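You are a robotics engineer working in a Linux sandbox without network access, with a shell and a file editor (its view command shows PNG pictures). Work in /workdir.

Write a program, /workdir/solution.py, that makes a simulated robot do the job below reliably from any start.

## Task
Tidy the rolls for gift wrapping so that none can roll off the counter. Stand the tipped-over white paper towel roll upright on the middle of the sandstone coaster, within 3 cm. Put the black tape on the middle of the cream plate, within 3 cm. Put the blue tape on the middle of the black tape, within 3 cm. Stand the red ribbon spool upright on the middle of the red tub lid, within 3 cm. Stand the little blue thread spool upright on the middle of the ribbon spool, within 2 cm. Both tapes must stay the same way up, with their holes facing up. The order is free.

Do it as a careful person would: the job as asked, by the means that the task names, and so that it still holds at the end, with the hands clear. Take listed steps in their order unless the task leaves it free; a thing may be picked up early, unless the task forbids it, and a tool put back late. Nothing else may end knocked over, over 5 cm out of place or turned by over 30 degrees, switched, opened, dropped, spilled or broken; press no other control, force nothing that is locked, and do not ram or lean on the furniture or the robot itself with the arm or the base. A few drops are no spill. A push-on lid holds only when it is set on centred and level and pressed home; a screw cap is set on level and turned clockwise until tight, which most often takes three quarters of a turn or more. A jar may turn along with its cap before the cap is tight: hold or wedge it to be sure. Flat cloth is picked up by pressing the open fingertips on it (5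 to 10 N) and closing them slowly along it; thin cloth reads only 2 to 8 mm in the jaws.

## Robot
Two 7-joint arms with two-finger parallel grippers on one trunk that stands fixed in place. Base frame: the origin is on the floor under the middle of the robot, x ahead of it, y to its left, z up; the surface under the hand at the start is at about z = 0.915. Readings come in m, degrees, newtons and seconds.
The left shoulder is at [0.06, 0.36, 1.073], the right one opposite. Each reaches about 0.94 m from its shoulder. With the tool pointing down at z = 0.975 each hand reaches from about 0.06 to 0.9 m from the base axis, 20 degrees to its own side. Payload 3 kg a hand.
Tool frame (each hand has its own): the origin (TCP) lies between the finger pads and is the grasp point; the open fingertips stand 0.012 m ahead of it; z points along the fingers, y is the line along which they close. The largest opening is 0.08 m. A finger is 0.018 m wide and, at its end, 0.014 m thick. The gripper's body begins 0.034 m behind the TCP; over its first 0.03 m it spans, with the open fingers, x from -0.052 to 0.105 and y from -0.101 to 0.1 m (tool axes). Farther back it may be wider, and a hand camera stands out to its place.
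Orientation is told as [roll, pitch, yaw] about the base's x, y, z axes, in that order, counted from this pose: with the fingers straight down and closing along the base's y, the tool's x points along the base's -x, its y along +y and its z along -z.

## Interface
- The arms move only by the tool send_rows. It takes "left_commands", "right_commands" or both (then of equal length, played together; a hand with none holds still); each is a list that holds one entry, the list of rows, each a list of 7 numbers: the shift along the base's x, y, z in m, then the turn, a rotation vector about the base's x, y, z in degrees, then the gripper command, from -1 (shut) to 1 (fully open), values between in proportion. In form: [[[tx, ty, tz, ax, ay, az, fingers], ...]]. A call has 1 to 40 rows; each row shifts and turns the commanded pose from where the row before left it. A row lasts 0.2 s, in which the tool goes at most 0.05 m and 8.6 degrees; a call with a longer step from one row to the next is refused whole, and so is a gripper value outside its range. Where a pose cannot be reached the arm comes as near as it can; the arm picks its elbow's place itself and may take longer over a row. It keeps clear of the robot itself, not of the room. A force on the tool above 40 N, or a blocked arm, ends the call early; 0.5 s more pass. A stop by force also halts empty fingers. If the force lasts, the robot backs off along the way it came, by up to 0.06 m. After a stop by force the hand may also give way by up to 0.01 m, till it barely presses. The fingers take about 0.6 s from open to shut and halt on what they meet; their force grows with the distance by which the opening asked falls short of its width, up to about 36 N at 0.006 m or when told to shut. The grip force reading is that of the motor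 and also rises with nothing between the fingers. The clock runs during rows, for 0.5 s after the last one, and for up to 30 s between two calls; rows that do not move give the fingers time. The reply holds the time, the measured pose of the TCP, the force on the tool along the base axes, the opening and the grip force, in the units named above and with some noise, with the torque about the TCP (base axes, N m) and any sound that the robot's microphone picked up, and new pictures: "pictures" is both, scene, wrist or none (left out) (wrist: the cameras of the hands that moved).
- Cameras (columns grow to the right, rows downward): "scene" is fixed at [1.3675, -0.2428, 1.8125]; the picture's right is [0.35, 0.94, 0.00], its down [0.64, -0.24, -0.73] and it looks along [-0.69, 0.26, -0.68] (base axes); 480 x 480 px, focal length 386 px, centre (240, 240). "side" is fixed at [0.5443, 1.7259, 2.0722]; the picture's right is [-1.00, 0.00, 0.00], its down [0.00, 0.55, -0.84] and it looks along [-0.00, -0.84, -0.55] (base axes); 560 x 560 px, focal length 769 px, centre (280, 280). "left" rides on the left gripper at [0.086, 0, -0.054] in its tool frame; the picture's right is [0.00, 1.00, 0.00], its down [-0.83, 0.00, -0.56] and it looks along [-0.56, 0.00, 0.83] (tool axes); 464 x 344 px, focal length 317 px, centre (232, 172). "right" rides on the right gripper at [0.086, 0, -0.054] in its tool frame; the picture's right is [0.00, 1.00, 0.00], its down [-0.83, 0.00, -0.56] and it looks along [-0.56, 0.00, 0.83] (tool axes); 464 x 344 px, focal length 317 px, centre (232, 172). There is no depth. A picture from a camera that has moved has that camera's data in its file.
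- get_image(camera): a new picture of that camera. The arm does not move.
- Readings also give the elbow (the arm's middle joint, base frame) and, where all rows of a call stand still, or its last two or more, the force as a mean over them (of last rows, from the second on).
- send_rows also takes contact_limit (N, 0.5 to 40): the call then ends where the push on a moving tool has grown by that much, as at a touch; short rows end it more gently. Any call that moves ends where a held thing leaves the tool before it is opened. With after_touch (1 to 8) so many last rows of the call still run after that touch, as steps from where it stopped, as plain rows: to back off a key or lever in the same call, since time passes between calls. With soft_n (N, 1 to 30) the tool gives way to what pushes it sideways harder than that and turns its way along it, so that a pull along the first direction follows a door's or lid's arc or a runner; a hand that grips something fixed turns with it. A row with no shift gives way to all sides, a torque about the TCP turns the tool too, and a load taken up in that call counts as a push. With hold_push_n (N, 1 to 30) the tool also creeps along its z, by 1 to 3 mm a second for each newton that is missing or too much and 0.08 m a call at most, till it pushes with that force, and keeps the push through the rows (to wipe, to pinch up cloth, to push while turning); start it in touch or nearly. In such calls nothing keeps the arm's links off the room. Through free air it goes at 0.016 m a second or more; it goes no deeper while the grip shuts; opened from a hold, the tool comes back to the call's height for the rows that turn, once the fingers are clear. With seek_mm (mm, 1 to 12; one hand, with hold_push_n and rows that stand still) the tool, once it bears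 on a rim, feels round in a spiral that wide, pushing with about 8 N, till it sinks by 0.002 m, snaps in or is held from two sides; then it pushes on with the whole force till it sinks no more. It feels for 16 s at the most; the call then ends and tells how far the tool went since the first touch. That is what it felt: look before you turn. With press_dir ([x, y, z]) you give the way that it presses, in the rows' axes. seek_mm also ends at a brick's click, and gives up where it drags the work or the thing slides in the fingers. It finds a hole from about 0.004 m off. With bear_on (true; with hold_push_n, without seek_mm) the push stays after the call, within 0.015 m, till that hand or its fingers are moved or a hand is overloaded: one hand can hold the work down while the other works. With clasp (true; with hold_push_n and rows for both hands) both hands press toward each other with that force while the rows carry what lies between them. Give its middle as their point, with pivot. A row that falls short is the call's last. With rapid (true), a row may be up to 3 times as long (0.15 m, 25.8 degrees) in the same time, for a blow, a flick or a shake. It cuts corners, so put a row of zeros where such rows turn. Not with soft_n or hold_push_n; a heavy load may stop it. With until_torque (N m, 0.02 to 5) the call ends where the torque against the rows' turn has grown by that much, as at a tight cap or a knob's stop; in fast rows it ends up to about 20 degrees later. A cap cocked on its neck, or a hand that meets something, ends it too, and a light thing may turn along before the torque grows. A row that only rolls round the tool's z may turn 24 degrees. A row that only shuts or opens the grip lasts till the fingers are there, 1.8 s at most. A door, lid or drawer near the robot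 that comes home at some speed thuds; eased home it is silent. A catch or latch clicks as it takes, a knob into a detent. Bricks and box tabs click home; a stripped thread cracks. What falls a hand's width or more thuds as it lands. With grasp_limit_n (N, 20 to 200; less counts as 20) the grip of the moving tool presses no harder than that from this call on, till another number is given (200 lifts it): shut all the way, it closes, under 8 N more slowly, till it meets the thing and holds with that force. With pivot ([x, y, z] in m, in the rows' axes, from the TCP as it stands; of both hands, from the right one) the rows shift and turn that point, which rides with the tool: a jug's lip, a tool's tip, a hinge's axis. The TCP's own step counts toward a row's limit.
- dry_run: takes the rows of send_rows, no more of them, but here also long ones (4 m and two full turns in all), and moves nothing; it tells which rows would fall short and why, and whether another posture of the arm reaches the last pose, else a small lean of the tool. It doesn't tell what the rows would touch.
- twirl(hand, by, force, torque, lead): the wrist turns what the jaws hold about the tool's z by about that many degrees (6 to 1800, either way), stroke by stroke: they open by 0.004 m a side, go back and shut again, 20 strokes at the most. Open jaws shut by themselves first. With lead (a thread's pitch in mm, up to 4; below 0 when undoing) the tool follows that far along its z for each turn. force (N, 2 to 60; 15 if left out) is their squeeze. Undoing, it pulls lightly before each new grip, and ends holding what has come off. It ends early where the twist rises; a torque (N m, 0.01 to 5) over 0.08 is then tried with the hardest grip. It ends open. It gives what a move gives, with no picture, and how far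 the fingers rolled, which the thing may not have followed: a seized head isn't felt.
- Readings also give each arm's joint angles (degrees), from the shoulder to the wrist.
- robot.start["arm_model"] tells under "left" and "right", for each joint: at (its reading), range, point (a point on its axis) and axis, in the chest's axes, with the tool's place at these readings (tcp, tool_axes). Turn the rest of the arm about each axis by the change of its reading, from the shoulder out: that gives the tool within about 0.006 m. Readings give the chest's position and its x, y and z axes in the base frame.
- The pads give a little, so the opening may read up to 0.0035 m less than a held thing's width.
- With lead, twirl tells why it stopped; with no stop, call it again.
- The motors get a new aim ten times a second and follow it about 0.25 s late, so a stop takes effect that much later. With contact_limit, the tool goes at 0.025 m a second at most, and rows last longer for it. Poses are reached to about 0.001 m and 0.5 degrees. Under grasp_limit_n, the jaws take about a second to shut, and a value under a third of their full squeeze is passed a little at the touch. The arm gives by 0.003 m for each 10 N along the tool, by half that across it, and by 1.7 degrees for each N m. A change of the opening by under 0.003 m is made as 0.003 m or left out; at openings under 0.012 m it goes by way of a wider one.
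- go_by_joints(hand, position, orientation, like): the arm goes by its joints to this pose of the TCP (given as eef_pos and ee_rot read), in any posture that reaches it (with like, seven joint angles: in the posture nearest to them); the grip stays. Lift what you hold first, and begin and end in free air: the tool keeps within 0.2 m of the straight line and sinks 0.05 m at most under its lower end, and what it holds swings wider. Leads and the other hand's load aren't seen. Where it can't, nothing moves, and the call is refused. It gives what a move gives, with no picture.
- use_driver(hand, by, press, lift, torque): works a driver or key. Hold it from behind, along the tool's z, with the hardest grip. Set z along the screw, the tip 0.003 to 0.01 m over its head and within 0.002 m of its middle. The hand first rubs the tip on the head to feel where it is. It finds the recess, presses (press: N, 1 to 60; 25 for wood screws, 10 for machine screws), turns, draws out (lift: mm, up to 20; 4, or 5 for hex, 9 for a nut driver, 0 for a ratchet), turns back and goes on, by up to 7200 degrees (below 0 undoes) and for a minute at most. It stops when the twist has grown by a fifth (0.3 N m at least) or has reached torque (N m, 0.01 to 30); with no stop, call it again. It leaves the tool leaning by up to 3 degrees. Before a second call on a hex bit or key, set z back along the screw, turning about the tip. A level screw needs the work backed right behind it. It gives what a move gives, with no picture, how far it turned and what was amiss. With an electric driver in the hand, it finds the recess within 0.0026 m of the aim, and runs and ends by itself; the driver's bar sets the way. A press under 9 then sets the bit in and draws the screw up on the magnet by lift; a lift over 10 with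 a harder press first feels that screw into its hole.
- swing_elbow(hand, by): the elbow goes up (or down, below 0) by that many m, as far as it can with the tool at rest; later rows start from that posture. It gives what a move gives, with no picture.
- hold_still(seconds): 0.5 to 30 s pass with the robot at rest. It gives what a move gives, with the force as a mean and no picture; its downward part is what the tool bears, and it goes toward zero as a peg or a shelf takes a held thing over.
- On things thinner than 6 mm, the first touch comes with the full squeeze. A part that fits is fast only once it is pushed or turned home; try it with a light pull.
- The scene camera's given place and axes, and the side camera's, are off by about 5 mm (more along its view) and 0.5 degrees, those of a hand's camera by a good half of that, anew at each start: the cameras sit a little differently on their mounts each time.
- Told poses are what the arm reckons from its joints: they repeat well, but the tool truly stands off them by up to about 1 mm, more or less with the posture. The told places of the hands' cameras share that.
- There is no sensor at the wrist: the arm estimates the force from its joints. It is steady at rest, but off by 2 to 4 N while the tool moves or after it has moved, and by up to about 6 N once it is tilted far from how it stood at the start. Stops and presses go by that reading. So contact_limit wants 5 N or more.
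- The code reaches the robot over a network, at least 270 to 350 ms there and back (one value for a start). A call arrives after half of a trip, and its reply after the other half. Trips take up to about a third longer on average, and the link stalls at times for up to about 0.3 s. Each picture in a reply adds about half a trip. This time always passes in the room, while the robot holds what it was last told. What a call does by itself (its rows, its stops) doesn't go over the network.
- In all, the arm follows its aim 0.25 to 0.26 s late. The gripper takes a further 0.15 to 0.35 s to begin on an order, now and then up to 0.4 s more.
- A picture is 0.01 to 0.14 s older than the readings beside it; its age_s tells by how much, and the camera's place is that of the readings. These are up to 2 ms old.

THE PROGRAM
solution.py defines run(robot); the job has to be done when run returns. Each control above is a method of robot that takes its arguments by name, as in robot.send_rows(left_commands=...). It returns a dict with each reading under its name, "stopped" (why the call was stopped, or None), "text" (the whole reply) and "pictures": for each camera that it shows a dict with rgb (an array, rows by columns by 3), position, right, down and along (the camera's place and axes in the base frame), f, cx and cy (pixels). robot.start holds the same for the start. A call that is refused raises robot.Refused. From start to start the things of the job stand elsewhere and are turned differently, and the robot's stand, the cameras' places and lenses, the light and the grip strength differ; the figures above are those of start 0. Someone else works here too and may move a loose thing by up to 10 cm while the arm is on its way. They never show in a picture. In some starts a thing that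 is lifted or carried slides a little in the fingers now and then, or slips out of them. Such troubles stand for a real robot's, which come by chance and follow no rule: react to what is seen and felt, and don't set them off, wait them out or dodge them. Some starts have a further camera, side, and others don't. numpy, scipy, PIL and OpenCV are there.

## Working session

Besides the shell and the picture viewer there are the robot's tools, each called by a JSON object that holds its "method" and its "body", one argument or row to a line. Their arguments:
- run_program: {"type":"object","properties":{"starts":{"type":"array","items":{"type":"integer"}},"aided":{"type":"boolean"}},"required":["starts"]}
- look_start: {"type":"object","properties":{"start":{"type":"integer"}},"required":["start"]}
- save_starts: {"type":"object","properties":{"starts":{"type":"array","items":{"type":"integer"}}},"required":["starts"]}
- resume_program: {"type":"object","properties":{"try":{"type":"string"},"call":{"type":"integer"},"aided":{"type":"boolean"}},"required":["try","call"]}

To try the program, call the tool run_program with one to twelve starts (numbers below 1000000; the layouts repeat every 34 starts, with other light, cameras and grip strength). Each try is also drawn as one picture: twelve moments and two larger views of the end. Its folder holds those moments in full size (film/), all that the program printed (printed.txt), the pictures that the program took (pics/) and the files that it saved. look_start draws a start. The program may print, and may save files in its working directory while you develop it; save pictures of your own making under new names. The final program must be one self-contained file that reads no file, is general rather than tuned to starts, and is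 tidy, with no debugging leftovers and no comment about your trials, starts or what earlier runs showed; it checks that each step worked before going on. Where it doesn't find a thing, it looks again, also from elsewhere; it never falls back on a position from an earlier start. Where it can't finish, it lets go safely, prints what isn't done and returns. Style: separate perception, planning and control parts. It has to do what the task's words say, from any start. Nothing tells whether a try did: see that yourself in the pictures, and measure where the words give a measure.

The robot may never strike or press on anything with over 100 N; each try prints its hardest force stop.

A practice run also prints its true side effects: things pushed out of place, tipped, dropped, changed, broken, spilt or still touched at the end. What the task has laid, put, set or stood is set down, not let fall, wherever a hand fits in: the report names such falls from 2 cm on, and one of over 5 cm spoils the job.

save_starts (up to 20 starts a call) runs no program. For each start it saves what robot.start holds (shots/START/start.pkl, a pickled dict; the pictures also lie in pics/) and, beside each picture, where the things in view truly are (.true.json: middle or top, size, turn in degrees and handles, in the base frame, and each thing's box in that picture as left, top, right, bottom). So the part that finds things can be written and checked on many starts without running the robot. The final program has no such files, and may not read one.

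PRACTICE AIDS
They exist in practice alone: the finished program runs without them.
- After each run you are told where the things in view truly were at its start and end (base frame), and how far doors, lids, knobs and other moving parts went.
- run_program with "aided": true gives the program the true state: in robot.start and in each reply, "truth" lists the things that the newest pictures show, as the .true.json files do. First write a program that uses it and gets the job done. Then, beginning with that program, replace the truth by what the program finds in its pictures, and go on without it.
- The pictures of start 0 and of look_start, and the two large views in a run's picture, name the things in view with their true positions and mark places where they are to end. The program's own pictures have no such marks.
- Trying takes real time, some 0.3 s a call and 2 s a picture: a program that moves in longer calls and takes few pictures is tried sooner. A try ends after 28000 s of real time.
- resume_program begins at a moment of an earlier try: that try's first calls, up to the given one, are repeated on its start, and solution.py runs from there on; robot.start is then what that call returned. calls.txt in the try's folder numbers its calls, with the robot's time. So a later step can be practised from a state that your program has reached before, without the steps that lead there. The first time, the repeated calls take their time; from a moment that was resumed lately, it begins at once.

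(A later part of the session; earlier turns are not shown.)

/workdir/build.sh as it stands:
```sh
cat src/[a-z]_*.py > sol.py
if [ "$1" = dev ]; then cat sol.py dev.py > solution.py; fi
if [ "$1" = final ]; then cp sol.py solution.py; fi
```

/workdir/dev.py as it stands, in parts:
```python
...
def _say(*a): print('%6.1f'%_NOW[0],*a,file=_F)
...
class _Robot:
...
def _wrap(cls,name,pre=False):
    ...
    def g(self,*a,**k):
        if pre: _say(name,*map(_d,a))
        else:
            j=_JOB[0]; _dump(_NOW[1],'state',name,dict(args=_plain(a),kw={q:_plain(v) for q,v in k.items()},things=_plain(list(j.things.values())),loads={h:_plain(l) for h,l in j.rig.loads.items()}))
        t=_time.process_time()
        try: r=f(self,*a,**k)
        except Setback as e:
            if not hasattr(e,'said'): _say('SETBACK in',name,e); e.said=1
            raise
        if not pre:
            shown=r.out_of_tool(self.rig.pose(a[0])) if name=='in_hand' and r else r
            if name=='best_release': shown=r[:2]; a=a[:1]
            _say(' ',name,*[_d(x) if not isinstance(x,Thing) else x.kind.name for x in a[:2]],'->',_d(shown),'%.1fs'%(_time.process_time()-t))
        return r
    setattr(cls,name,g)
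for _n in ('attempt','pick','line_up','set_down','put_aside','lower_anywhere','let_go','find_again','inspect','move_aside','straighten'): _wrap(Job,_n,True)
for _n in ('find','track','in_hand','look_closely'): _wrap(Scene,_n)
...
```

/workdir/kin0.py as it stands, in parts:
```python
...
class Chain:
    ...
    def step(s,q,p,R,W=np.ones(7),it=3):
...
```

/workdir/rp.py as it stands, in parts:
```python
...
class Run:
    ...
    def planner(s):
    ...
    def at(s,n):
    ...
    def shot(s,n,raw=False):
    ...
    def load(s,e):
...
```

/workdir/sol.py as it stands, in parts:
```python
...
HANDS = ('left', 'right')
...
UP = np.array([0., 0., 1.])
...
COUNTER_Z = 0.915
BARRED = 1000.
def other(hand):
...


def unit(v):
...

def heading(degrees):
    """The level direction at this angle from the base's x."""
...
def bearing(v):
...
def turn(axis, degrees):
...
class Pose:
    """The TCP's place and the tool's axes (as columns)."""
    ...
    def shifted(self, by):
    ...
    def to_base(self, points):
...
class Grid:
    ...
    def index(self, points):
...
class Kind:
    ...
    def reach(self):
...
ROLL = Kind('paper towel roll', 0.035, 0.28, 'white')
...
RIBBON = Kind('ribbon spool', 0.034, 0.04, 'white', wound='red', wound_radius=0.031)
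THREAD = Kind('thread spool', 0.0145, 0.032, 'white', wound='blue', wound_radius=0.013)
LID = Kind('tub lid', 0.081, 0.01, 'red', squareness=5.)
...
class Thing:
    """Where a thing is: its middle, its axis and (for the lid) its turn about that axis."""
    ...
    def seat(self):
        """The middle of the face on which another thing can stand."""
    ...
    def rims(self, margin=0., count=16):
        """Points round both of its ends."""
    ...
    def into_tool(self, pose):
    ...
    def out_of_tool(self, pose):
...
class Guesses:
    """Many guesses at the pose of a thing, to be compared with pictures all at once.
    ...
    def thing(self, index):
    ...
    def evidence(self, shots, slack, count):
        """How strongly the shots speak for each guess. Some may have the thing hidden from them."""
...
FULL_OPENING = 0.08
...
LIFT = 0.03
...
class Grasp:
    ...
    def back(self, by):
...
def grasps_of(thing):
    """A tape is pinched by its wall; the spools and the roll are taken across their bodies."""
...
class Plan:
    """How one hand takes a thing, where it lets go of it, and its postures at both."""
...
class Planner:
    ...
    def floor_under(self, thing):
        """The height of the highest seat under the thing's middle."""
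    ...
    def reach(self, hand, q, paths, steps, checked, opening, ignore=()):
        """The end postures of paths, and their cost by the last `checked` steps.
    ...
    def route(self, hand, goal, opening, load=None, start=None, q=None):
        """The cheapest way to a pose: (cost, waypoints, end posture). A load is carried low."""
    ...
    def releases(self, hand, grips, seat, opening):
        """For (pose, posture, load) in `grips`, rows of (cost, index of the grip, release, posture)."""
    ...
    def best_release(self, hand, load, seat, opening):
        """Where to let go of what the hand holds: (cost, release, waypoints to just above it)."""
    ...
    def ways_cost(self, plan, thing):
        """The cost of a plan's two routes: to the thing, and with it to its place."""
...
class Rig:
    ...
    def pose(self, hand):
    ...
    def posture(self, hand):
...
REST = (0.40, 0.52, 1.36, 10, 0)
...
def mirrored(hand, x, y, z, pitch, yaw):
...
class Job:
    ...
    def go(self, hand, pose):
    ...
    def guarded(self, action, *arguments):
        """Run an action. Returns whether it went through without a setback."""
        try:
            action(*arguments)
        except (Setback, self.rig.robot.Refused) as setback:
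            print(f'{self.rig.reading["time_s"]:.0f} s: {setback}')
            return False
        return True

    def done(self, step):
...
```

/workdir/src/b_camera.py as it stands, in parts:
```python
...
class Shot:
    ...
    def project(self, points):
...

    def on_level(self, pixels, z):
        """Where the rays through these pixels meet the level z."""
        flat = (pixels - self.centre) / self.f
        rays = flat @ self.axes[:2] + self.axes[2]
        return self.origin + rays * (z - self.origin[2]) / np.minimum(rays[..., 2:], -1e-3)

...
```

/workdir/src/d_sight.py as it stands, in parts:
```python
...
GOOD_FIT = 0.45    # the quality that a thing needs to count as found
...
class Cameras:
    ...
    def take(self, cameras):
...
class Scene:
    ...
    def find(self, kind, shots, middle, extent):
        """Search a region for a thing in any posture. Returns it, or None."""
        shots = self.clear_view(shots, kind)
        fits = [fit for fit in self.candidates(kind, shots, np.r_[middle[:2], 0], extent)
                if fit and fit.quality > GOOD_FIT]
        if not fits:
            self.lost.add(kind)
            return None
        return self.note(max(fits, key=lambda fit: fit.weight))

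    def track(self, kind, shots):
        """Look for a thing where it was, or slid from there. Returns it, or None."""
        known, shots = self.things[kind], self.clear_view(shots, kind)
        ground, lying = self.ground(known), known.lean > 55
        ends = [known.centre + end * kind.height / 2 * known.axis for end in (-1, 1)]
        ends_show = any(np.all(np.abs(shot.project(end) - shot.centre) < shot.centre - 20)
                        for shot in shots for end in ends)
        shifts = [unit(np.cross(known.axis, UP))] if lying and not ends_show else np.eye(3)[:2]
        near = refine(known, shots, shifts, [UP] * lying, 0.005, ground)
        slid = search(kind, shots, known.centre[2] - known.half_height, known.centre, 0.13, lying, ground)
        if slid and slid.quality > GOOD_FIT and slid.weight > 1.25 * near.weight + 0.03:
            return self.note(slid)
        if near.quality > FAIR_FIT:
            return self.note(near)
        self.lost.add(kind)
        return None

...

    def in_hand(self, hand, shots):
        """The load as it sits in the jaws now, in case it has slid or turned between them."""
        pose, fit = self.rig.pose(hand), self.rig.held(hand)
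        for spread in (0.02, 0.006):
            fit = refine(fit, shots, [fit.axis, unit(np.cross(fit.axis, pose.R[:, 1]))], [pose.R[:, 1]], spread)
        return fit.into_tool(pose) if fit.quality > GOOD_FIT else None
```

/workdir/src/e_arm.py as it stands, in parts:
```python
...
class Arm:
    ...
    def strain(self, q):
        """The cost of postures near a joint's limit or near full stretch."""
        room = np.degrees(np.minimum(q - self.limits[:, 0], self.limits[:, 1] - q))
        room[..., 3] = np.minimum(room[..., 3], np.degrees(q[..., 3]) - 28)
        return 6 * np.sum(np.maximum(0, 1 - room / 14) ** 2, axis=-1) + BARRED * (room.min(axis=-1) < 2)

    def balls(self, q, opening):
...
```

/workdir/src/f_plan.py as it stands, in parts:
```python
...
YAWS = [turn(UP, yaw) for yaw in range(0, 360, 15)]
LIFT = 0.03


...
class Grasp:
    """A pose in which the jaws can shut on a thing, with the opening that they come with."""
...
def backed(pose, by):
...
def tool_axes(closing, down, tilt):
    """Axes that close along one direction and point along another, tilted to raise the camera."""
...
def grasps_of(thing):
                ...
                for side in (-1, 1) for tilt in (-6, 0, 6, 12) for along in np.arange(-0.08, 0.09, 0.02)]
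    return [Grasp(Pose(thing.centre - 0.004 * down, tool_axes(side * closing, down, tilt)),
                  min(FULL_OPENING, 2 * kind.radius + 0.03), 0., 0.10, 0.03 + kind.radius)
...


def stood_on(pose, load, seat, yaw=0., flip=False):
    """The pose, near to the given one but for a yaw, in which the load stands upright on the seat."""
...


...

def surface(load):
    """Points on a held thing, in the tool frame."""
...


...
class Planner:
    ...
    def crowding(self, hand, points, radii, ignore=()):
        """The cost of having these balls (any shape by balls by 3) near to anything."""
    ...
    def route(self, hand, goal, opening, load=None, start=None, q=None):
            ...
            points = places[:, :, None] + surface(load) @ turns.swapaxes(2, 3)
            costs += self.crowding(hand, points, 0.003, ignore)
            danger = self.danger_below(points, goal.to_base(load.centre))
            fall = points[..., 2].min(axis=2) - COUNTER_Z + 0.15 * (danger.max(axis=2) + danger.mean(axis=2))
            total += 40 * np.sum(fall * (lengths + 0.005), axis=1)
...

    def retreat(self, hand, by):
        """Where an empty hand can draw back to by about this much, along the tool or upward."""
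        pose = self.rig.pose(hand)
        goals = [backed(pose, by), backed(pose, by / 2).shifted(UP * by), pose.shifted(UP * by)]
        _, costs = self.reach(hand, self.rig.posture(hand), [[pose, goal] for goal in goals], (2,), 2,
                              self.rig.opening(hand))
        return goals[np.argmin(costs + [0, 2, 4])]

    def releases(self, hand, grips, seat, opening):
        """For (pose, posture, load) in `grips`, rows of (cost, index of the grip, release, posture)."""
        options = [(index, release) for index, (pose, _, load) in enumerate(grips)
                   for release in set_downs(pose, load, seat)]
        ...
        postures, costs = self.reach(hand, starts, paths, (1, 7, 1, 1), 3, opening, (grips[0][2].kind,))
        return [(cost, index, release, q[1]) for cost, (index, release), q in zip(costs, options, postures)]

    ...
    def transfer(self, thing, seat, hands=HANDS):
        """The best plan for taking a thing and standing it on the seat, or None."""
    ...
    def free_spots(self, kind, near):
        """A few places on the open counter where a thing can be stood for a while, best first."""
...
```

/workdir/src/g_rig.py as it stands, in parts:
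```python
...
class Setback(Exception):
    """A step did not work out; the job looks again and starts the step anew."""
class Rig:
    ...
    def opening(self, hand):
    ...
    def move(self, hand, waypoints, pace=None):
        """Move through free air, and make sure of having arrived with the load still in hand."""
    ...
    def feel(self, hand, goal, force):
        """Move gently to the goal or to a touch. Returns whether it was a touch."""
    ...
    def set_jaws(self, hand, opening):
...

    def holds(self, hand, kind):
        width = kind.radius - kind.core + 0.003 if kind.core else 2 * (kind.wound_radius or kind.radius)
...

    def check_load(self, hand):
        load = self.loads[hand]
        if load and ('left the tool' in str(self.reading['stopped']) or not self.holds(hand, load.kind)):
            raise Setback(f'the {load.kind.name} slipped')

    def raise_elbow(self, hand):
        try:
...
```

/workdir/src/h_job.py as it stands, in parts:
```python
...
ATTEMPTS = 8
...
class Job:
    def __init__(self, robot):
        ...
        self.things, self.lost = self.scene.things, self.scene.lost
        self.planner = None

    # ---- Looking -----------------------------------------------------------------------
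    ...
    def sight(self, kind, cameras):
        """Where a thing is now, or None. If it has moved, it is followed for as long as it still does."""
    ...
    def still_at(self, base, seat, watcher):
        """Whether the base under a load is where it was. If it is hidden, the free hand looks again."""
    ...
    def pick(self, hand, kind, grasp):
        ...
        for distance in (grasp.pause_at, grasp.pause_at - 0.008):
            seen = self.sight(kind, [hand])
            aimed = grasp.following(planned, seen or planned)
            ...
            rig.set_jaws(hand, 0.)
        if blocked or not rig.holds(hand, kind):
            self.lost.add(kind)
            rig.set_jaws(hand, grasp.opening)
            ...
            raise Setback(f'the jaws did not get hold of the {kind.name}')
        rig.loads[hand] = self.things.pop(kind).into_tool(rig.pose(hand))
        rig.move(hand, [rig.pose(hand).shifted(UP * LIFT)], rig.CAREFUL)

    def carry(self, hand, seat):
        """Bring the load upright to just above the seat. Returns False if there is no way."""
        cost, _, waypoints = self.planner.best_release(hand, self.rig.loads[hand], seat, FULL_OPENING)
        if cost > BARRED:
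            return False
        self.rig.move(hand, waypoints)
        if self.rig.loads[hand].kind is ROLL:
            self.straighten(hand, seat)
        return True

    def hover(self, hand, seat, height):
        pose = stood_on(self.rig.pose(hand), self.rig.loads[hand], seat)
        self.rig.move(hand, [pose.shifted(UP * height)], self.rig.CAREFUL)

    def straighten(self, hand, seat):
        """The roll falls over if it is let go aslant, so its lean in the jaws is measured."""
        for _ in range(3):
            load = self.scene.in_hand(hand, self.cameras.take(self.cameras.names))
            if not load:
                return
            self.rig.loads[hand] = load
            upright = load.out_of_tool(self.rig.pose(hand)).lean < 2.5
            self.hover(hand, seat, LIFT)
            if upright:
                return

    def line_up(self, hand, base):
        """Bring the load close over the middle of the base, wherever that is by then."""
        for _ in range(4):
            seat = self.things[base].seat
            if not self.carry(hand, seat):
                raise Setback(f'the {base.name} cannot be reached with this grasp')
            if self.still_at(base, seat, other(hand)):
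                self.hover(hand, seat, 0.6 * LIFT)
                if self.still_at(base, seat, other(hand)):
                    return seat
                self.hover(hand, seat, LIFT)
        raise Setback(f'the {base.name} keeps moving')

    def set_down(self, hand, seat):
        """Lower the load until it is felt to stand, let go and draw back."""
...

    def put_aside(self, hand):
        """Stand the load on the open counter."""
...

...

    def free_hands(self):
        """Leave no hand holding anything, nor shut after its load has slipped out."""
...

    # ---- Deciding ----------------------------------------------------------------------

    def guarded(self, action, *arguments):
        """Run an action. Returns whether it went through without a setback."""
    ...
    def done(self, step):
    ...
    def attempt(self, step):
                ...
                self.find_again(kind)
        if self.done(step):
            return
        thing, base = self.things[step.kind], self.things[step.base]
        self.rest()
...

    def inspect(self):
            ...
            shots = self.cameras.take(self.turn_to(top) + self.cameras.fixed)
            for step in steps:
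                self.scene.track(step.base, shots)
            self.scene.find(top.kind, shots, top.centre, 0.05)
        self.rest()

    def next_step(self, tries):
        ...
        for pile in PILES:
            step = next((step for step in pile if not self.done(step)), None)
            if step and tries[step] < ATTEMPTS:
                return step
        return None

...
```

```bash
cd /workdir && grep -h -A3 "track ribbon" runs/007_start17/log.txt | head -12 | cut -c1-200; grep -h -B1 "line_up.*lid" runs/007_start1[3-6]/log.txt | cut -c1-160;  grep -h -B1 "line_up.*ribbon" runs/007_start1[3-6]/log.txt | cut -c1-160; cat runs/007_start17/log.txt | sed -n 116,127p | cut -c1-160
```

```text
 202.1   track ribbon spool [le109] -> <ribbon spool (438 487 935) l0 b0 q0.94 w0.79 err(-1 0 0) t0> 0.0s
 204.2   #110 send l 4 (446 483 986) (0 12 -30) q (-5 -13 -9 145 -12 57 -36) F (-1 0 1) w 79.5/0 
 204.2   track ribbon spool [le111] -> <ribbon spool (438 487 935) l0 b0 q0.81 w0.66 err(-1 -0 0) t0> 0.0s
 205.8   #112 send l 1 (445 483 978) (0 12 -30) q (-5 -13 -9 146 -13 56 -36) F (-1 0 1) w 79.5/0 
 208.6   #113 send l 10 (438 487 942) (0 12 -30) q (-6 -9 -10 149 -13 50 -36) F (-2 1 1) w 79.5/0 
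 210.7   #114 send l 1 (438 487 942) (-0 12 -30) q (-6 -9 -10 149 -13 50 -36) F (-2 0 1) w 60.0/39 
 165.6   #94 send l 3 (394 501 972) (-0 -10 -70) q (10 -29 -40 159 -11 46 -87) F (1 0 -1) w 59.5/40 
 165.6 line_up left tub lid
--
 169.8   #94 send l 3 (518 459 972) (-0 0 10) q (-2 -5 -10 141 -1 45 -2) F (-1 -2 -2) w 59.7/43 
 169.8 line_up left tub lid
--
 168.1   #94 send l 3 (418 248 972) (0 -20 -110) q (31 -21 -22 156 17 48 -111) F (-1 -2 1) w 59.4/37 
 168.1 line_up left tub lid
--
 158.6   #94 send l 3 (353 314 973) (0 24 30) q (-0 -24 2 157 14 69 24) F (0 3 -1) w 59.3/43 
 158.6 line_up left tub lid
 218.3   #123 send l 3 (394 309 964) (0 24 30) q (4 -15 -2 151 13 66 25) F (2 -0 -1) w 24.8/40 
 218.3 line_up left ribbon spool
--
 220.5   #123 send l 3 (319 617 964) (0 -0 30) q (-21 -25 -25 160 -15 44 -4) F (-0 -1 -2) w 24.8/43 
 220.5 line_up left ribbon spool
--
 218.4   #123 send l 3 (530 545 964) (-0 24 -10) q (5 13 -24 118 -6 72 -26) F (-0 -1 3) w 24.9/37 
 218.4 line_up left ribbon spool
--
 207.6   #123 send l 3 (499 517 964) (-0 0 -10) q (-10 -5 -10 142 -1 44 -29) F (-0 3 -1) w 24.9/43 
 207.6 line_up left ribbon spool
 198.9 pick left ribbon spool 
 202.1   #108 send l 10 (457 477 1039) (0 12 -30) q (-4 -16 -8 140 -11 66 -37) F (-2 0 1) w 79.5/0 
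 202.1   track ribbon spool [le109] -> <ribbon spool (438 487 935) l0 b0 q0.94 w0.79 err(-1 0 0) t0> 0.0s
 204.2   #110 send l 4 (446 483 986) (0 12 -30) q (-5 -13 -9 145 -12 57 -36) F (-1 0 1) w 79.5/0 
 204.2   track ribbon spool [le111] -> <ribbon spool (438 487 935) l0 b0 q0.81 w0.66 err(-1 -0 0) t0> 0.0s
 205.8   #112 send l 1 (445 483 978) (0 12 -30) q (-5 -13 -9 146 -13 56 -36) F (-1 0 1) w 79.5/0 
 208.6   #113 send l 10 (438 487 942) (0 12 -30) q (-6 -9 -10 149 -13 50 -36) F (-2 1 1) w 79.5/0 
 210.7   #114 send l 1 (438 487 942) (-0 12 -30) q (-6 -9 -10 149 -13 50 -36) F (-2 0 1) w 60.0/39 
 212.1   #115 send l 3 (438 487 972) (-0 12 -30) q (-6 -13 -10 147 -13 55 -37) F (0 -0 -1) w 60.0/39 
 212.1 line_up left tub lid
 212.1   best_release left -> [6.95 <(835 504 1045)(-0 12 -120)>] 0.8s
 216.4   #116 send l 22 (616 494 1075) (-0 12 -70) q (-1 5 -9 111 -12 66 -76) F (0 0 0) w 0.0/30 stopped in row 13 (left hand): the held thing left the tool; th
```

```bash
cd /workdir && python3 - <<'E'
s=open('src/f_plan.py').read()
old=s[s.index("    return [Grasp(Pose(thing.centre - 0.004 * down"):s.index("def stood_on")]
new='''    turns = [tool_axes(side * closing, down, tilt) for side in (-1, 1) for tilt in (-34, -28, -20, -10, 20, 35, 45)]
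    return [Grasp(Pose(thing.centre - 0.22 * kind.radius * R[:, 2], R),
                  min(FULL_OPENING, 2 * kind.radius + 0.03), 0., 0.10, 0.03 + kind.radius) for R in turns]


'''
s=s.replace(old,new)
open('src/f_plan.py','w').write(s)
E
sh build.sh
cat > t_lying.py <<'E'
from rp import *
import time
rng=np.random.default_rng(0)
for st in map(int,sys.argv[1:]):
    r=Run('007',st); P=r.planner()
    for kind,base in ((RIBBON,LID),(THREAD,RIBBON)):
        es=[e for e in r.states if e[2]=='transfer' and e[3]['args'][0][1]==kind.name]
        if not es: continue
        out=[]
        for k in range(6):
            (th,seat),_=r.load(es[0])
            spots=P.free_spots(kind,th.centre+(seat-th.centre)*rng.uniform(0,0.7)+rng.normal(0,.04,3))
            t=Thing(kind,spots[0]+UP*kind.radius,heading(rng.uniform(0,180))); r.job.things[kind]=t
            p=P.transfer(t,seat); tag='D'
            if not p:
                tag='A'
                for spot in P.free_spots(kind,(t.centre+seat)/2):
                    p=P.transfer(t,spot)
                    if p: break
            tl=lambda R: np.degrees(np.arccos(-R[2,2]))*np.sign(R[2,0])
            out.append('%s%.0f(%.0f>%.0f)'%(tag,p.cost,tl(p.grasp.pose.R),tl(p.release.R)) if p else 'NONE(%.2f %.2f b%.0f)'%(*t.centre[:2],bearing(t.axis)))
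        print(st,kind.name,*out)
E
python3 t_lying.py 13 14 15 16 17 18 19 20 21
```

```text
13 ribbon spool D13(-34>56) D13(-34>56) D14(-34>56) D15(-34>56) D21(-34>56) D14(-34>56)
13 thread spool D13(45>-45) D12(45>-45) D13(45>-45) D14(-10>80) D13(45>-45) D13(45>-45)
14 ribbon spool D14(-34>56) NONE(0.56 0.59 b19) D15(-34>56) D18(-34>56) D16(-34>56) D13(-34>56)
14 thread spool D13(-10>80) D14(-20>70) D14(-10>80) D13(45>-45) D13(45>-45) D14(-10>80)
15 ribbon spool D13(-34>56) D13(-34>56) D13(-34>56) D13(-34>56) D14(-34>56) D14(-34>56)
15 thread spool D14(-28>62) D13(45>-45) D14(-10>80) D13(-10>80) D14(-28>62) D14(-28>62)
16 ribbon spool D18(-34>56) D18(-34>56) D14(-34>56) D16(-34>56) D19(-34>56) NONE(0.58 0.40 b11)
16 thread spool NONE(0.58 0.53 b85) D13(-20>70) D13(-20>70) D15(-28>62) D14(-10>80) D14(-10>80)
17 ribbon spool D26(-34>56) D14(-34>56) NONE(0.61 0.55 b16) D13(-34>56) D13(-34>56) D14(-34>56)
18 ribbon spool D17(-34>56) D13(-34>56) NONE(0.59 0.45 b138) D14(-34>56) D14(-34>56) D15(-34>56)
18 thread spool D14(-10>80) D13(-20>70) D14(-10>80) D13(-20>70) D13(45>-45) D13(45>-45)
19 ribbon spool D20(-34>56) A13(-34>56) D14(-34>56) D14(-34>56) D16(-34>56) D24(-34>56)
19 thread spool D13(45>-45) D13(45>-45) D15(45>-45) D13(-20>70) D13(-10>80) D13(-10>80)
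20 ribbon spool NONE(0.64 0.32 b77) NONE(0.64 0.32 b1) D14(-34>56) D13(-34>56) D17(-34>56) D14(-34>56)
20 thread spool D13(-10>80) D13(45>-45) D14(45>-45) D18(45>-45) D14(45>-45) D12(45>-45)
21 ribbon spool D17(-34>56) D30(-34>56) D15(-34>56) D18(-34>56) D13(-34>56) D13(-34>56)
21 thread spool D15(35>-55) D17(45>-45) D13(45>-45) D13(45>-45) D13(-10>80) D15(-28>62)
```

```bash
cd /workdir && cat > t_ly2.py <<'E'
from rp import *
for st,kind,x,y,b in ((14,RIBBON,.56,.59,19),(16,RIBBON,.58,.40,11),(16,THREAD,.58,.53,85),(17,RIBBON,.61,.55,16),(18,RIBBON,.59,.45,138),(20,RIBBON,.64,.32,77),(20,RIBBON,.64,.32,1)):
    r=Run('007',st); P=r.planner()
    es=[e for e in r.states if e[2]=='transfer' and e[3]['args'][0][1]==kind.name]
    (th,seat),_=r.load(es[0])
    t=Thing(kind,np.array([x,y,.915+kind.radius]),heading(b)); r.job.things[kind]=t
    G=grasps_of(t); hand='left'; start=P.rig.pose(hand)
    paths=[[start,g.back(g.look_from),g.back(g.pause_at),g.pose] for g in G]
    q,c=P.reach(hand,P.rig.posture(hand),paths,(10,1,1),3,G[0].opening,(kind,))
    print(st,kind.name,'seat',seat,c.round(0))
    for k in np.where(c<BARRED)[0]:
        rel=P.releases(hand,[(G[k].pose,q[k,-1],t.into_tool(G[k].pose))],seat,G[0].opening)
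        best=sorted(rel,key=lambda o:o[0])[:3]
        if best[0][0]<BARRED: print('   ',k,[(round(o[0]),round(P.ways_cost(Plan(0,hand,G[k],o[2],()),t))) for o in best])
E
python3 t_ly2.py
```

```text
14 ribbon spool seat [0.767 0.54  1.018] [2001. 2001.    1.    1.    0.    4. 2575. 1008.    7.    3.    2. 2002. 2002.    2.]
16 ribbon spool seat [0.771 0.498 1.018] [2001.    1.    1.    1.    0.    6. 1023. 1031. 1017. 1012. 1008.    1.    1.    3.]
16 thread spool seat [0.77  0.499 1.058] [3020. 1014. 1013. 1013. 1009. 1007. 1021. 2010. 1008. 1010. 1011. 1013. 1012. 1012.]
17 ribbon spool seat [0.834 0.505 1.018] [2001.    1.    1.    1.    0.    0. 2508. 1009.    7.    2.    1.    2. 2002. 2001.]
18 ribbon spool seat [0.835 0.478 1.018] [1011. 1013. 1017. 1027.    1.    1.    3. 1012.    6.    2.    1.    0.    0.    2.]
20 ribbon spool seat [0.823 0.425 1.018] [1009.    4.    1.    1.    2. 1009. 1016. 1009.    5.    2.    1.    1.    1.    1.]
20 ribbon spool seat [0.823 0.425 1.018] [2001.    1.    1.    1.    0.    3. 2003. 1015. 1012.    5.    4.    1. 2001.    6.]
```

```bash
cd /workdir && python3 - <<'E'
def sub(f,old,new,cnt=1):
    s=open(f).read(); assert s.count(old)>=1,(f,old); open(f,'w').write(s.replace(old,new) if cnt==0 else s.replace(old,new,cnt))
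def between(f,a,b,new):
    s=open(f).read(); i=s.index(a); j=s.index(b,i) if b else len(s); open(f,'w').write(s[:i]+new+s[j:])

# ---- perception
f='src/d_sight.py'
between(f,"        ends = [known.centre + end","        shifts = ",'''        ends_show = any(shot.frames(rim) for shot in shots for rim in np.split(known.rims(), 2))
''')
sub('src/b_camera.py','''    def on_level(self''','''    def frames(self, points):
        """Whether all these points lie in the picture, and most of them in plain view."""
        pixels = self.project(points)
        return bool(np.all(np.abs(pixels - self.centre) < self.centre - 4)
                    and self.usable[tuple(pixels.astype(int).T[::-1])].mean() > 0.7)

    def on_level(self''')
sub(f,"if fit and fit.quality > GOOD_FIT]","if fit and fit.quality > GOOD_FIT and fit.weight > ENOUGH_WEIGHT]")
sub(f,"BASES = ","ENOUGH_WEIGHT = 0.22\nBASES = ")
between(f,"    def in_hand(",None,'''    def in_hand(self, hand, shots):
        """The load as it sits in the jaws now, if it has clearly slid or turned between them."""
        pose, load = self.rig.pose(hand), self.rig.loads[hand]
        deeper = np.cross(load.axis, [0, 1, 0])
        tilts, slides, depths = np.array([(0, 0, 0), *itertools.product(
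            range(-60, 61, 3), np.linspace(-0.12, 0.12, 25), np.linspace(-0.02, 0.02, 5))]).T[..., None]
        turns = Rotation.from_rotvec(tilts * [0, 1, 0], degrees=True)
        centres, axes = turns.apply(load.centre + slides * load.axis + depths * deeper), turns.apply(load.axis)
        squeezed = replace(load.kind, radius=0.9 * load.kind.radius)
        scores = Guesses(squeezed, pose.to_base(centres), axes @ pose.R.T, 0 * tilts[:, 0]).evidence(shots, 0.006, 12)
        best = np.argmax(scores)
        self.dbg = scores[0], scores[best], tilts[best,0], slides[best,0], depths[best,0]
        return Thing(load.kind, centres[best], axes[best]) if scores[best] > 1.25 * scores[0] + 0.1 else None
''')

# ---- planning
f='src/e_arm.py'
sub(f,'''        return 6 * np.sum(np.maximum(0, 1 - room / 14) ** 2, axis=-1) + BARRED * (room.min(axis=-1) < 2)
''','''        beyond = 2 - room.min(axis=-1)
        return 6 * np.sum(np.maximum(0, 1 - room / 14) ** 2, axis=-1) + BARRED * (beyond > 0) * (1 + beyond)
''')
f='src/f_plan.py'
sub(f,"LIFT = 0.03\n","LIFT = 0.05\nSAG = 0.033    # how far a load can slide down in the jaws and still hang in them\n")
between(f,"    turns = [tool_axes(side * closing","def stood_on",'''    opening, depth = min(FULL_OPENING, 2 * kind.radius + 0.03), 0.22 * kind.radius
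    turns = [(tool_axes(side * closing, down, tilt), along) for side in (-1, 1)
             for tilt in (-34, -28, -20, -10, 20, 35, 45) for along in (-0.006, 0, 0.006)]
    turns += [(tool_axes(side * axis, down, tilt), 0) for side in (-1, 1) for tilt in (-20, 0, 20, 35)]
    return [Grasp(Pose(thing.centre + along * axis - depth * R[:, 2], R), opening, abs(along) / 0.002,
                  0.10, 0.03 + kind.radius) for R, along in turns]


''')
between(f,"def stood_on","def surface",'''def rested_on(pose, load, seat, axis=None):
    """The pose in which the load rests on the seat, with its axis turned the shortest way.

    Unless an axis is given, the load stands or lies, whichever it is nearer to.
    """
    now = pose.R @ load.axis
    if axis is None:
        axis = unit(now * (UP if load.out_of_tool(pose).lean < 55 else 1 - UP))
    lever = np.cross(now, axis)
    R = turn(unit(lever), np.degrees(np.arctan2(np.linalg.norm(lever), now @ axis))) @ pose.R
    return Pose(seat + UP * replace(load, axis=axis).half_height - R @ load.centre, R)


def set_downs(pose, load, seat):
    """The poses in which a load can be let go. Only on the counter may it be left lying."""
    axes = [None]
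    if load.out_of_tool(pose).lean > 55:
        axes = [UP, -UP] + axes * int(seat[2] < COUNTER_Z + 0.001)
    options = [rested_on(pose, load, seat, axis) for axis in axes]
    return [Pose(seat + spin @ (option.p - seat), spin @ option.R)
            for option in options if option.R[2, 2] < 0.25 for spin in YAWS]


''')
sub(f,'''            costs += self.crowding(hand, points, 0.003, ignore)
''','''            costs += self.crowding(hand, points, 0.003, ignore)
            costs += np.minimum(self.crowding(hand, points - SAG * UP, 0, ignore), 30)
''')
between(f,"    def retreat(","    def releases(",'''    def retreat(self, hand, by):
        """Where an empty hand can draw back to by about this much, or None."""
        pose = self.rig.pose(hand)
        inward = unit(self.rig.arms[hand].points[1] - pose.p)
        goals = [backed(pose, by), backed(pose, by / 2).shifted(UP * by), pose.shifted(UP * by),
                 pose.shifted((UP / 2 + inward) * by)]
        _, costs = self.reach(hand, self.rig.posture(hand), [[pose, goal] for goal in goals], (2,), 2,
                              self.rig.opening(hand))
        return goals[np.argmin(costs + [0, 2, 4, 3])] if costs.min() < BARRED else None

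''')
sub(f,'''        return [(cost, index, release, q[1]) for''','''        costs += [40 * (grips[index][2].out_of_tool(release).lean > 55) for index, release in options]
        return [(cost, index, release, q[1]) for''')

# ---- control
f='src/g_rig.py'
between(f,"    def holds(","    def check_load",'''    def holds(self, hand, load):
        """Whether the jaws stand as far apart as this load is wide between them."""
        kind = load.kind
        width = kind.radius - kind.core + 0.003 if kind.core else 2 * (kind.wound_radius or kind.radius)
        width = kind.height if abs(load.axis[1]) > 0.7 else width
        return -0.3 * width - 0.002 < self.opening(hand) - width < 0.007

''')
sub(f,"self.holds(hand, load.kind)","self.holds(hand, load)")
E
sh build.sh
cat > t_inhand.py <<'E'
from rp import *
import time
for st in range(13,23):
    r=Run('007',st)
    for e in [e for e in r.states if e[2]=='in_hand'][:1]:
        (hand,shots),_=r.load(e); j=r.job; L=j.rig.loads[hand]; out=[]
        t=time.time()
        for tilt,slide in ((0,0),(8,0),(-15,0.02),(40,0),(0,-0.04)):
            T=turn([0,1,0],tilt); j.rig.loads[hand]=replace(L,centre=T@(L.centre+slide*L.axis),axis=T@L.axis)
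            f=j.scene.in_hand(hand,shots); d=j.scene.dbg
            out.append('%s %.2f>%.2f t%.0f s%.0f d%.0f'%('Y' if f else '-',d[0],d[1],d[2]+tilt,1000*(d[3]+slide),1000*d[4]))
        print(st,len(shots),' | '.join(out),'%.1fs'%((time.time()-t)/5))
E
python3 t_inhand.py; python3 t_lying.py 14 16 17 18 20
```

```text
13 4 Y 0.77>1.12 t0 s10 d0 | Y 0.02>1.12 t-1 s10 d0 | Y -0.01>1.12 t0 s10 d0 | Y -0.09>1.09 t-2 s10 d0 | Y 0.55>1.12 t0 s10 d0 0.2s
14 4 - 1.27>1.27 t-3 s0 d0 | Y 0.16>1.31 t-1 s0 d0 | Y 0.17>1.27 t-3 s0 d0 | Y -0.09>1.28 t-2 s10 d0 | Y 0.74>1.27 t-3 s0 d0 0.2s
15 4 - 1.30>1.30 t0 s0 d0 | Y 0.45>1.32 t-1 s0 d0 | Y 0.13>1.30 t0 s0 d0 | Y -0.09>1.34 t-2 s0 d0 | Y 0.85>1.30 t0 s0 d0 0.2s
16 4 - 1.51>1.56 t0 s10 d0 | Y 0.46>1.47 t2 s0 d0 | Y 0.29>1.56 t0 s10 d0 | Y -0.09>1.54 t1 s10 d0 | Y 0.99>1.56 t0 s10 d0 0.2s
17 4 - 1.84>2.08 t3 s-10 d0 | Y 0.90>2.08 t2 s-10 d0 | Y 0.02>2.08 t3 s-10 d0 | Y -0.09>2.07 t1 s-10 d0 | Y 1.40>2.08 t3 s-10 d0 0.2s
19 4 - 1.40>1.40 t0 s0 d0 | Y 0.70>1.42 t-1 s0 d0 | Y 0.41>1.40 t0 s0 d0 | Y 0.29>1.41 t-2 s0 d0 | Y 0.74>1.40 t0 s0 d0 0.3s
20 4 - 1.76>1.97 t3 s-10 d0 | Y 1.40>2.00 t2 s-10 d0 | Y 0.54>1.97 t3 s-10 d0 | Y 0.03>1.99 t1 s-10 d0 | Y 1.48>1.97 t3 s-10 d0 0.2s
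21 4 - 1.03>1.26 t0 s-10 d0 | Y 0.27>1.25 t-1 s-10 d0 | Y 0.07>1.26 t0 s-10 d0 | Y -0.09>1.26 t1 s-10 d0 | Y 0.63>1.26 t0 s-10 d0 0.2s
22 4 - 0.58>0.59 t0 s-10 d0 | Y 0.20>0.63 t-1 s-10 d0 | Y 0.25>0.59 t0 s-10 d0 | Y -0.02>0.60 t4 s-30 d-10 | - 0.46>0.59 t0 s-10 d0 0.2s
14 ribbon spool D19(-28>62) D20(45>-45) D15(-34>56) D15(-34>56) D16(-34>56) D16(-34>56)
14 thread spool D14(45>-45) D16(-10>80) D14(-10>80) D15(-10>80) D14(45>-45) D18(45>-45)
16 ribbon spool D20(45>-45) D22(45>-45) D19(-34>56) D16(-34>56) D19(-34>56) D16(-34>56)
16 thread spool D14(-10>80) D15(-20>70) D15(-10>80) D15(45>-45) D15(45>-45) D14(-10>80)
17 ribbon spool D15(-34>56) D16(-34>56) D15(-34>56) D14(-34>56) D14(-34>56) D20(45>-45)
18 ribbon spool D15(-34>56) D16(-34>56) D21(-34>56) D15(-34>56) D38(-28>62) D15(-34>56)
18 thread spool D15(-10>80) D15(-10>80) D14(45>-45) D16(-10>80) D14(45>-45) D14(-10>80)
20 ribbon spool D40(45>-45) D14(-34>56) D15(-34>56) D14(-34>56) D14(-34>56) D14(-34>56)
20 thread spool D14(45>-45) D14(45>-45) D15(-10>80) D14(-10>80) D15(-10>80) D14(45>-45)
```

```bash
cd /workdir && cat > ed.py <<'E'
def sub(f,old,new,cnt=1):
    s=open(f).read(); assert s.count(old)>=1,(f,old); open(f,'w').write(s.replace(old,new) if cnt==0 else s.replace(old,new,cnt))
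def between(f,a,b,new):
    s=open(f).read(); i=s.index(a); j=s.index(b,i) if b else len(s); open(f,'w').write(s[:i]+new+s[j:])
E
python3 - <<'E'
from ed import *
f='src/d_sight.py'
sub(f,'''        best = np.argmax(scores)
        self.dbg = scores[0], scores[best], tilts[best,0], slides[best,0], depths[best,0]
''','''        best = np.argmax(scores * np.where(tilts[:, 0], 0.85, 1))
''')
f='src/g_rig.py'
between(f,"    def holds(","    def raise_elbow",'''    def fits(self, hand, load):
        """Whether the jaws stand as far apart as this load is wide between them."""
        kind = load.kind
        width = kind.radius - kind.core + 0.003 if kind.core else 2 * (kind.wound_radius or kind.radius)
        width = kind.height if abs(load.axis[1]) > 0.7 else width
        return -0.3 * width - 0.002 < self.opening(hand) - width < 0.007

    def is_empty(self, hand):
        return self.opening(hand) < 0.004

    def check_load(self, hand):
        load = self.loads[hand]
        if load and ('left the tool' in str(self.reading['stopped']) or self.is_empty(hand)):
            raise Setback(f'the {load.kind.name} slipped')

''')
f='src/h_job.py'
sub(f,"        self.planner = None\n","        self.planner, self.dropped = None, set()\n")
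sub(f,"seen = self.sight(kind, [hand])","seen = self.sight(kind, [hand] + self.cameras.fixed * (kind is ROLL))")
sub(f,'''        if blocked or not rig.holds(hand, kind):
''','''        load = self.things[kind].into_tool(rig.pose(hand))
        if blocked or not rig.fits(hand, load):
''')
sub(f,'''        rig.loads[hand] = self.things.pop(kind).into_tool(rig.pose(hand))
''','''        rig.loads[hand] = load
        del self.things[kind]
''')
between(f,"    def carry(","    def put_aside",'''    def carry(self, hand, seat):
        """Bring the load to a little above the seat. Returns False if there is no way."""
        cost, _, waypoints = self.planner.best_release(hand, self.rig.loads[hand], seat, FULL_OPENING)
        if cost > BARRED:
            return False
        self.rig.move(hand, waypoints)
        if self.rig.loads[hand].kind is ROLL:
            self.straighten(hand, seat)
        return True

    def over(self, hand, seat, height):
        """The hand's pose with the load at this height over the seat."""
        return rested_on(self.rig.pose(hand), self.rig.loads[hand], seat).shifted(UP * height)

    def straighten(self, hand, seat):
        """The roll falls over if it is let go aslant, so its lean in the jaws is measured."""
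        for _ in range(3):
            load = self.scene.in_hand(hand, self.cameras.take(self.cameras.names))
            if not load:
                return
            self.rig.loads[hand] = load
            self.rig.move(hand, [self.over(hand, seat, LIFT)], self.rig.CAREFUL)

    def line_up(self, hand, base):
        """Bring the load close over the middle of the base, wherever that is by then."""
        for _ in range(4):
            seat = self.things[base].seat
            if not self.carry(hand, seat):
                raise Setback(f'the {base.name} cannot be reached with this grasp')
            if self.still_at(base, seat, other(hand)):
                self.rig.feel(hand, self.over(hand, seat, 0.018), 6)
                if self.still_at(base, seat, other(hand)):
                    return seat
                self.rig.move(hand, [self.over(hand, seat, LIFT)], self.rig.CAREFUL)
        raise Setback(f'the {base.name} keeps moving')

    def set_down(self, hand, seat):
        """Lower the load until it is felt to stand, let go and draw back."""
        rig, load, down = self.rig, self.rig.loads[hand], self.over(hand, seat, 0)
        for _ in range(3):
            before = rig.pose(hand).p[2]
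            if not rig.feel(hand, down.shifted(-UP * 0.016), 6):
                rig.move(hand, [down.shifted(UP * LIFT)], rig.CAREFUL)
                raise Setback(f'nothing was felt under the {load.kind.name}')
            height = rig.pose(hand).p[2]
            if height < down.p[2] + 0.003 or before - height < 0.003:
                break
        self.dropped.discard(load.kind)
        self.let_go(hand, load.out_of_tool(down))

    def let_go(self, hand, thing):
        """Open the jaws on the thing, which is then in doubt until it is seen, and draw back."""
        rig, kind = self.rig, thing.kind
        rig.loads[hand], self.things[kind] = None, thing
        self.lost.add(kind)
        rig.set_jaws(hand, 0.05 if kind.core else min(FULL_OPENING, 2 * kind.radius + 0.03))
        rig.move(hand, [backed(rig.pose(hand), 0.06)], rig.CAREFUL)
        if farther := self.planner.retreat(hand, 0.06):
            rig.move(hand, [farther], rig.LADEN)

''')
between(f,"    def free_hands(","    # ---- Deciding",'''    def give_up_load(self, hand):
        """Open a hand whose load is gone. What fell has to be set down properly, wherever it landed."""
        held = self.rig.held(hand)
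        self.dropped.add(held.kind)
        height = self.planner.floor_under(held) + held.half_height
        self.let_go(hand, replace(held, centre=np.r_[held.centre[:2], height]))

    def free_hands(self):
        """Leave no hand holding anything, nor shut after its load has slipped out."""
        for hand, way in itertools.product(HANDS, (self.put_aside, self.lower_anywhere, self.give_up_load)):
            if self.rig.loads[hand]:
                self.rig.set_jaws(hand, 0.)
                self.guarded(self.give_up_load if self.rig.is_empty(hand) else way, hand)

''')
sub(f,"        if self.done(step):\n            return\n","        if self.done(step) and step.kind not in self.dropped:\n            return\n")
sub(f,"step = next((step for step in pile if not self.done(step)), None)\n            if step and tries[step] < ATTEMPTS:",
"step = next((step for step in pile if not self.done(step)\n                         or step.kind in self.dropped and tries[step] < ATTEMPTS / 2), None)\n            if step and tries[step] < ATTEMPTS:")
sub(f,'''            for step in steps:
                self.scene.track(step.base, shots)
''','''            for step in steps:
                if step.kind.radius < 0.9 * step.base.radius:
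                    self.scene.track(step.base, shots)
''')
E
grep -n "stood_on\|\.holds\|hover" src/* dev.py; sh build.sh dev; python3 -c "import sol"
```

```text
(no output)
```

```bash
cd /workdir && python3 - <<'E'
from ed import *
f='src/h_job.py'
sub(f,'''        """Run an action. Returns whether it went through without a setback."""
        try:
            action(*arguments)
        except (Setback, self.rig.robot.Refused) as setback:
            print(f'{self.rig.reading["time_s"]:.0f} s: {setback}')
            return False
        return True
''','''        """Run an action. Whatever goes wrong in it is told, and the job goes on from there."""
        try:
            action(*arguments)
        except Exception as trouble:
            print(f'{self.rig.reading["time_s"]:.0f} s: {trouble}')
''')
sub('dev.py','''            raise
        if not pre:''','''            raise
        except Exception as e:
            if not hasattr(e,'said'): _say('EXC',_tb.format_exc()); e.said=1
            raise
        if not pre:''')
sub('dev.py',"'move_aside','straighten')","'move_aside','straighten','survey','rest','give_up_load')")
sub('dev.py',"        if pre: _say(name,*map(_d,a))","        if pre: name=='rest' or _say(name,*map(_d,a))")
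E
sh build.sh dev; python3 -m pyflakes sol.py 2>/dev/null; python3 - <<'E'
from rp import *
# retreat and way home from the stretched postures
for st in (21,22):
    r=Run('007',st); P=r.planner()
    for n,e in r.calls.items():
        if e[1]=='send_rows':
            for h in HANDS:
                q=e[3][h+'_joint angles']
                if q[3]<31 and h+'_commands' in e[2]:
                    m=max(k for k in r.calls if k<n and r.calls[k][1]=='send_rows')
                    r.load([s for s in r.states if s[0]<=n][-1]); r.job.rig.loads=dict.fromkeys(HANDS)
                    r.at(m); g=P.retreat(h,0.06); print(st,n,h,'before q4',r.job.rig.reading[h+'_joint angles'][3],'retreat',g and g.p-r.job.rig.pose(h).p)
                    r.at(n); c,w,_=P.route(h,mirrored(h,*REST),0.08); print('   q4',q[3],'route',round(c,1),[x.p-r.job.rig.pose(h).p for x in w[:2]])
E
```

```text
Traceback (most recent call last):
  File "<stdin>", line 10, in <module>
ValueError: max() iterable argument is empty
```

```bash
cd /workdir && python3 - <<'E'
from rp import *
for st in (21,22):
    r=Run('007',st); P=r.planner(); k0=0
    for n,e in r.calls.items():
        if e[1]=='send_rows' and n>30 and k0<2:
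            for h in HANDS:
                q=e[3][h+'_joint angles']
                if q[3]<31 and h+'_commands' in e[2]:
                    k0+=1
                    m=max(k for k in r.calls if k<n and r.calls[k][1]=='send_rows')
                    r.load([s for s in r.states if s[0]<=n][-1]); r.job.rig.loads=dict.fromkeys(HANDS)
                    r.at(m); g=P.retreat(h,0.06); print(st,n,h,'before q4',r.job.rig.reading[h+'_joint angles'][3],'retreat',g and g.p-r.job.rig.pose(h).p)
                    r.at(n); c,w,_=P.route(h,mirrored(h,*REST),0.08); print('   q4',q[3],'route',round(c,1),[x.p-r.job.rig.pose(h).p for x in w[:2]])
E
grep -h "send lr" runs/007_start21/log.txt | head -3 | cut -c1-150; grep -h "#1 send" runs/00[57]_*/log.txt | cut -c1-120
```

```text
21 108 left before q4 55.5 retreat [-0.058 -0.013  0.027]
   q4 30.2 route 1.4 [array([0., 0., 0.]), array([-0.192, -0.002,  0.097])]
21 137 left before q4 47.3 retreat [-0.058 -0.013  0.025]
   q4 26.5 route 2.0 [array([0., 0., 0.]), array([-0.193,  0.219,  0.096])]
22 299 left before q4 43.1 retreat [-0.059 -0.008  0.028]
   q4 25.3 route 4132.1 [array([0.  , 0.  , 0.04]), array([-0.218,  0.031,  0.127])]
22 304 left before q4 25.5 retreat None
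   q4 27.4 route 1.8 [array([0., 0., 0.]), array([-0.218,  0.031,  0.105])]
   1.7   #1 send lr 4 (549 372 1350) (0 0 0) q (0 -7 -2 85 -0 102 -1) F (-0 -2 0) w 80.0/0 
   4.7   #2 send lr 6 (441 211 1400) (0 20 -10) q (10 -0 9 66 4 134 12) F (-1 -0 -0) w 80.0/0 
   9.5   #5 send lr 10 (429 579 1401) (-0 20 -0) q (-11 2 -15 64 -11 132 -32) F (1 -0 -0) w 80.0/0 
   1.5   #1 send lr 4 (471 244 1350) (0 -0 0) q (6 -18 7 97 2 102 14) F (1 -0 -1) w 80.1/0 
   1.3   #1 send lr 3 (559 421 1349) (0 0 0) q (-6 -5 -1 82 -0 102 -7) F (-0 -2 -0) w 80.1/0 
   1.8   #1 send lr 5 (448 307 1350) (0 -0 -0) q (2 -24 4 102 2 102 6) F (1 -2 1) w 80.1/0 
   1.7   #1 send lr 5 (522 330 1350) (0 0 0) q (-1 -12 4 90 1 102 3) F (-0 2 -2) w 80.0/0 
   1.5   #1 send lr 4 (448 309 1350) (0 -0 -0) q (3 -24 3 102 1 102 6) F (-1 1 -1) w 80.1/0 
   1.7   #1 send lr 5 (443 321 1350) (0 0 0) q (2 -25 2 103 1 102 5) F (-0 -0 -2) w 80.0/0 
   1.5   #1 send lr 4 (571 362 1350) (0 0 0) q (1 -3 -1 80 0 103 -0) F (-1 -0 -1) w 80.0/0 
   1.5   #1 send lr 4 (447 257 1350) (0 0 0) q (5 -23 7 101 3 102 12) F (-1 0 -2) w 80.0/0 
   1.7   #1 send lr 4 (549 372 1350) (0 0 0) q (0 -7 -2 85 -0 102 -1) F (-0 -2 0) w 80.0/0 
   1.7   #1 send lr 5 (535 300 1350) (0 -0 -0) q (3 -9 4 88 0 102 6) F (-0 1 -0) w 80.0/0 
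```

```bash
cd /workdir && sed -i 's|BARRED \* (beyond > 0) \* (1 + beyond)|(BARRED + 50 * beyond) * (beyond > 0)|' src/e_arm.py && sh build.sh dev && python3 -c "import sol"
```

```text
(no output)
```

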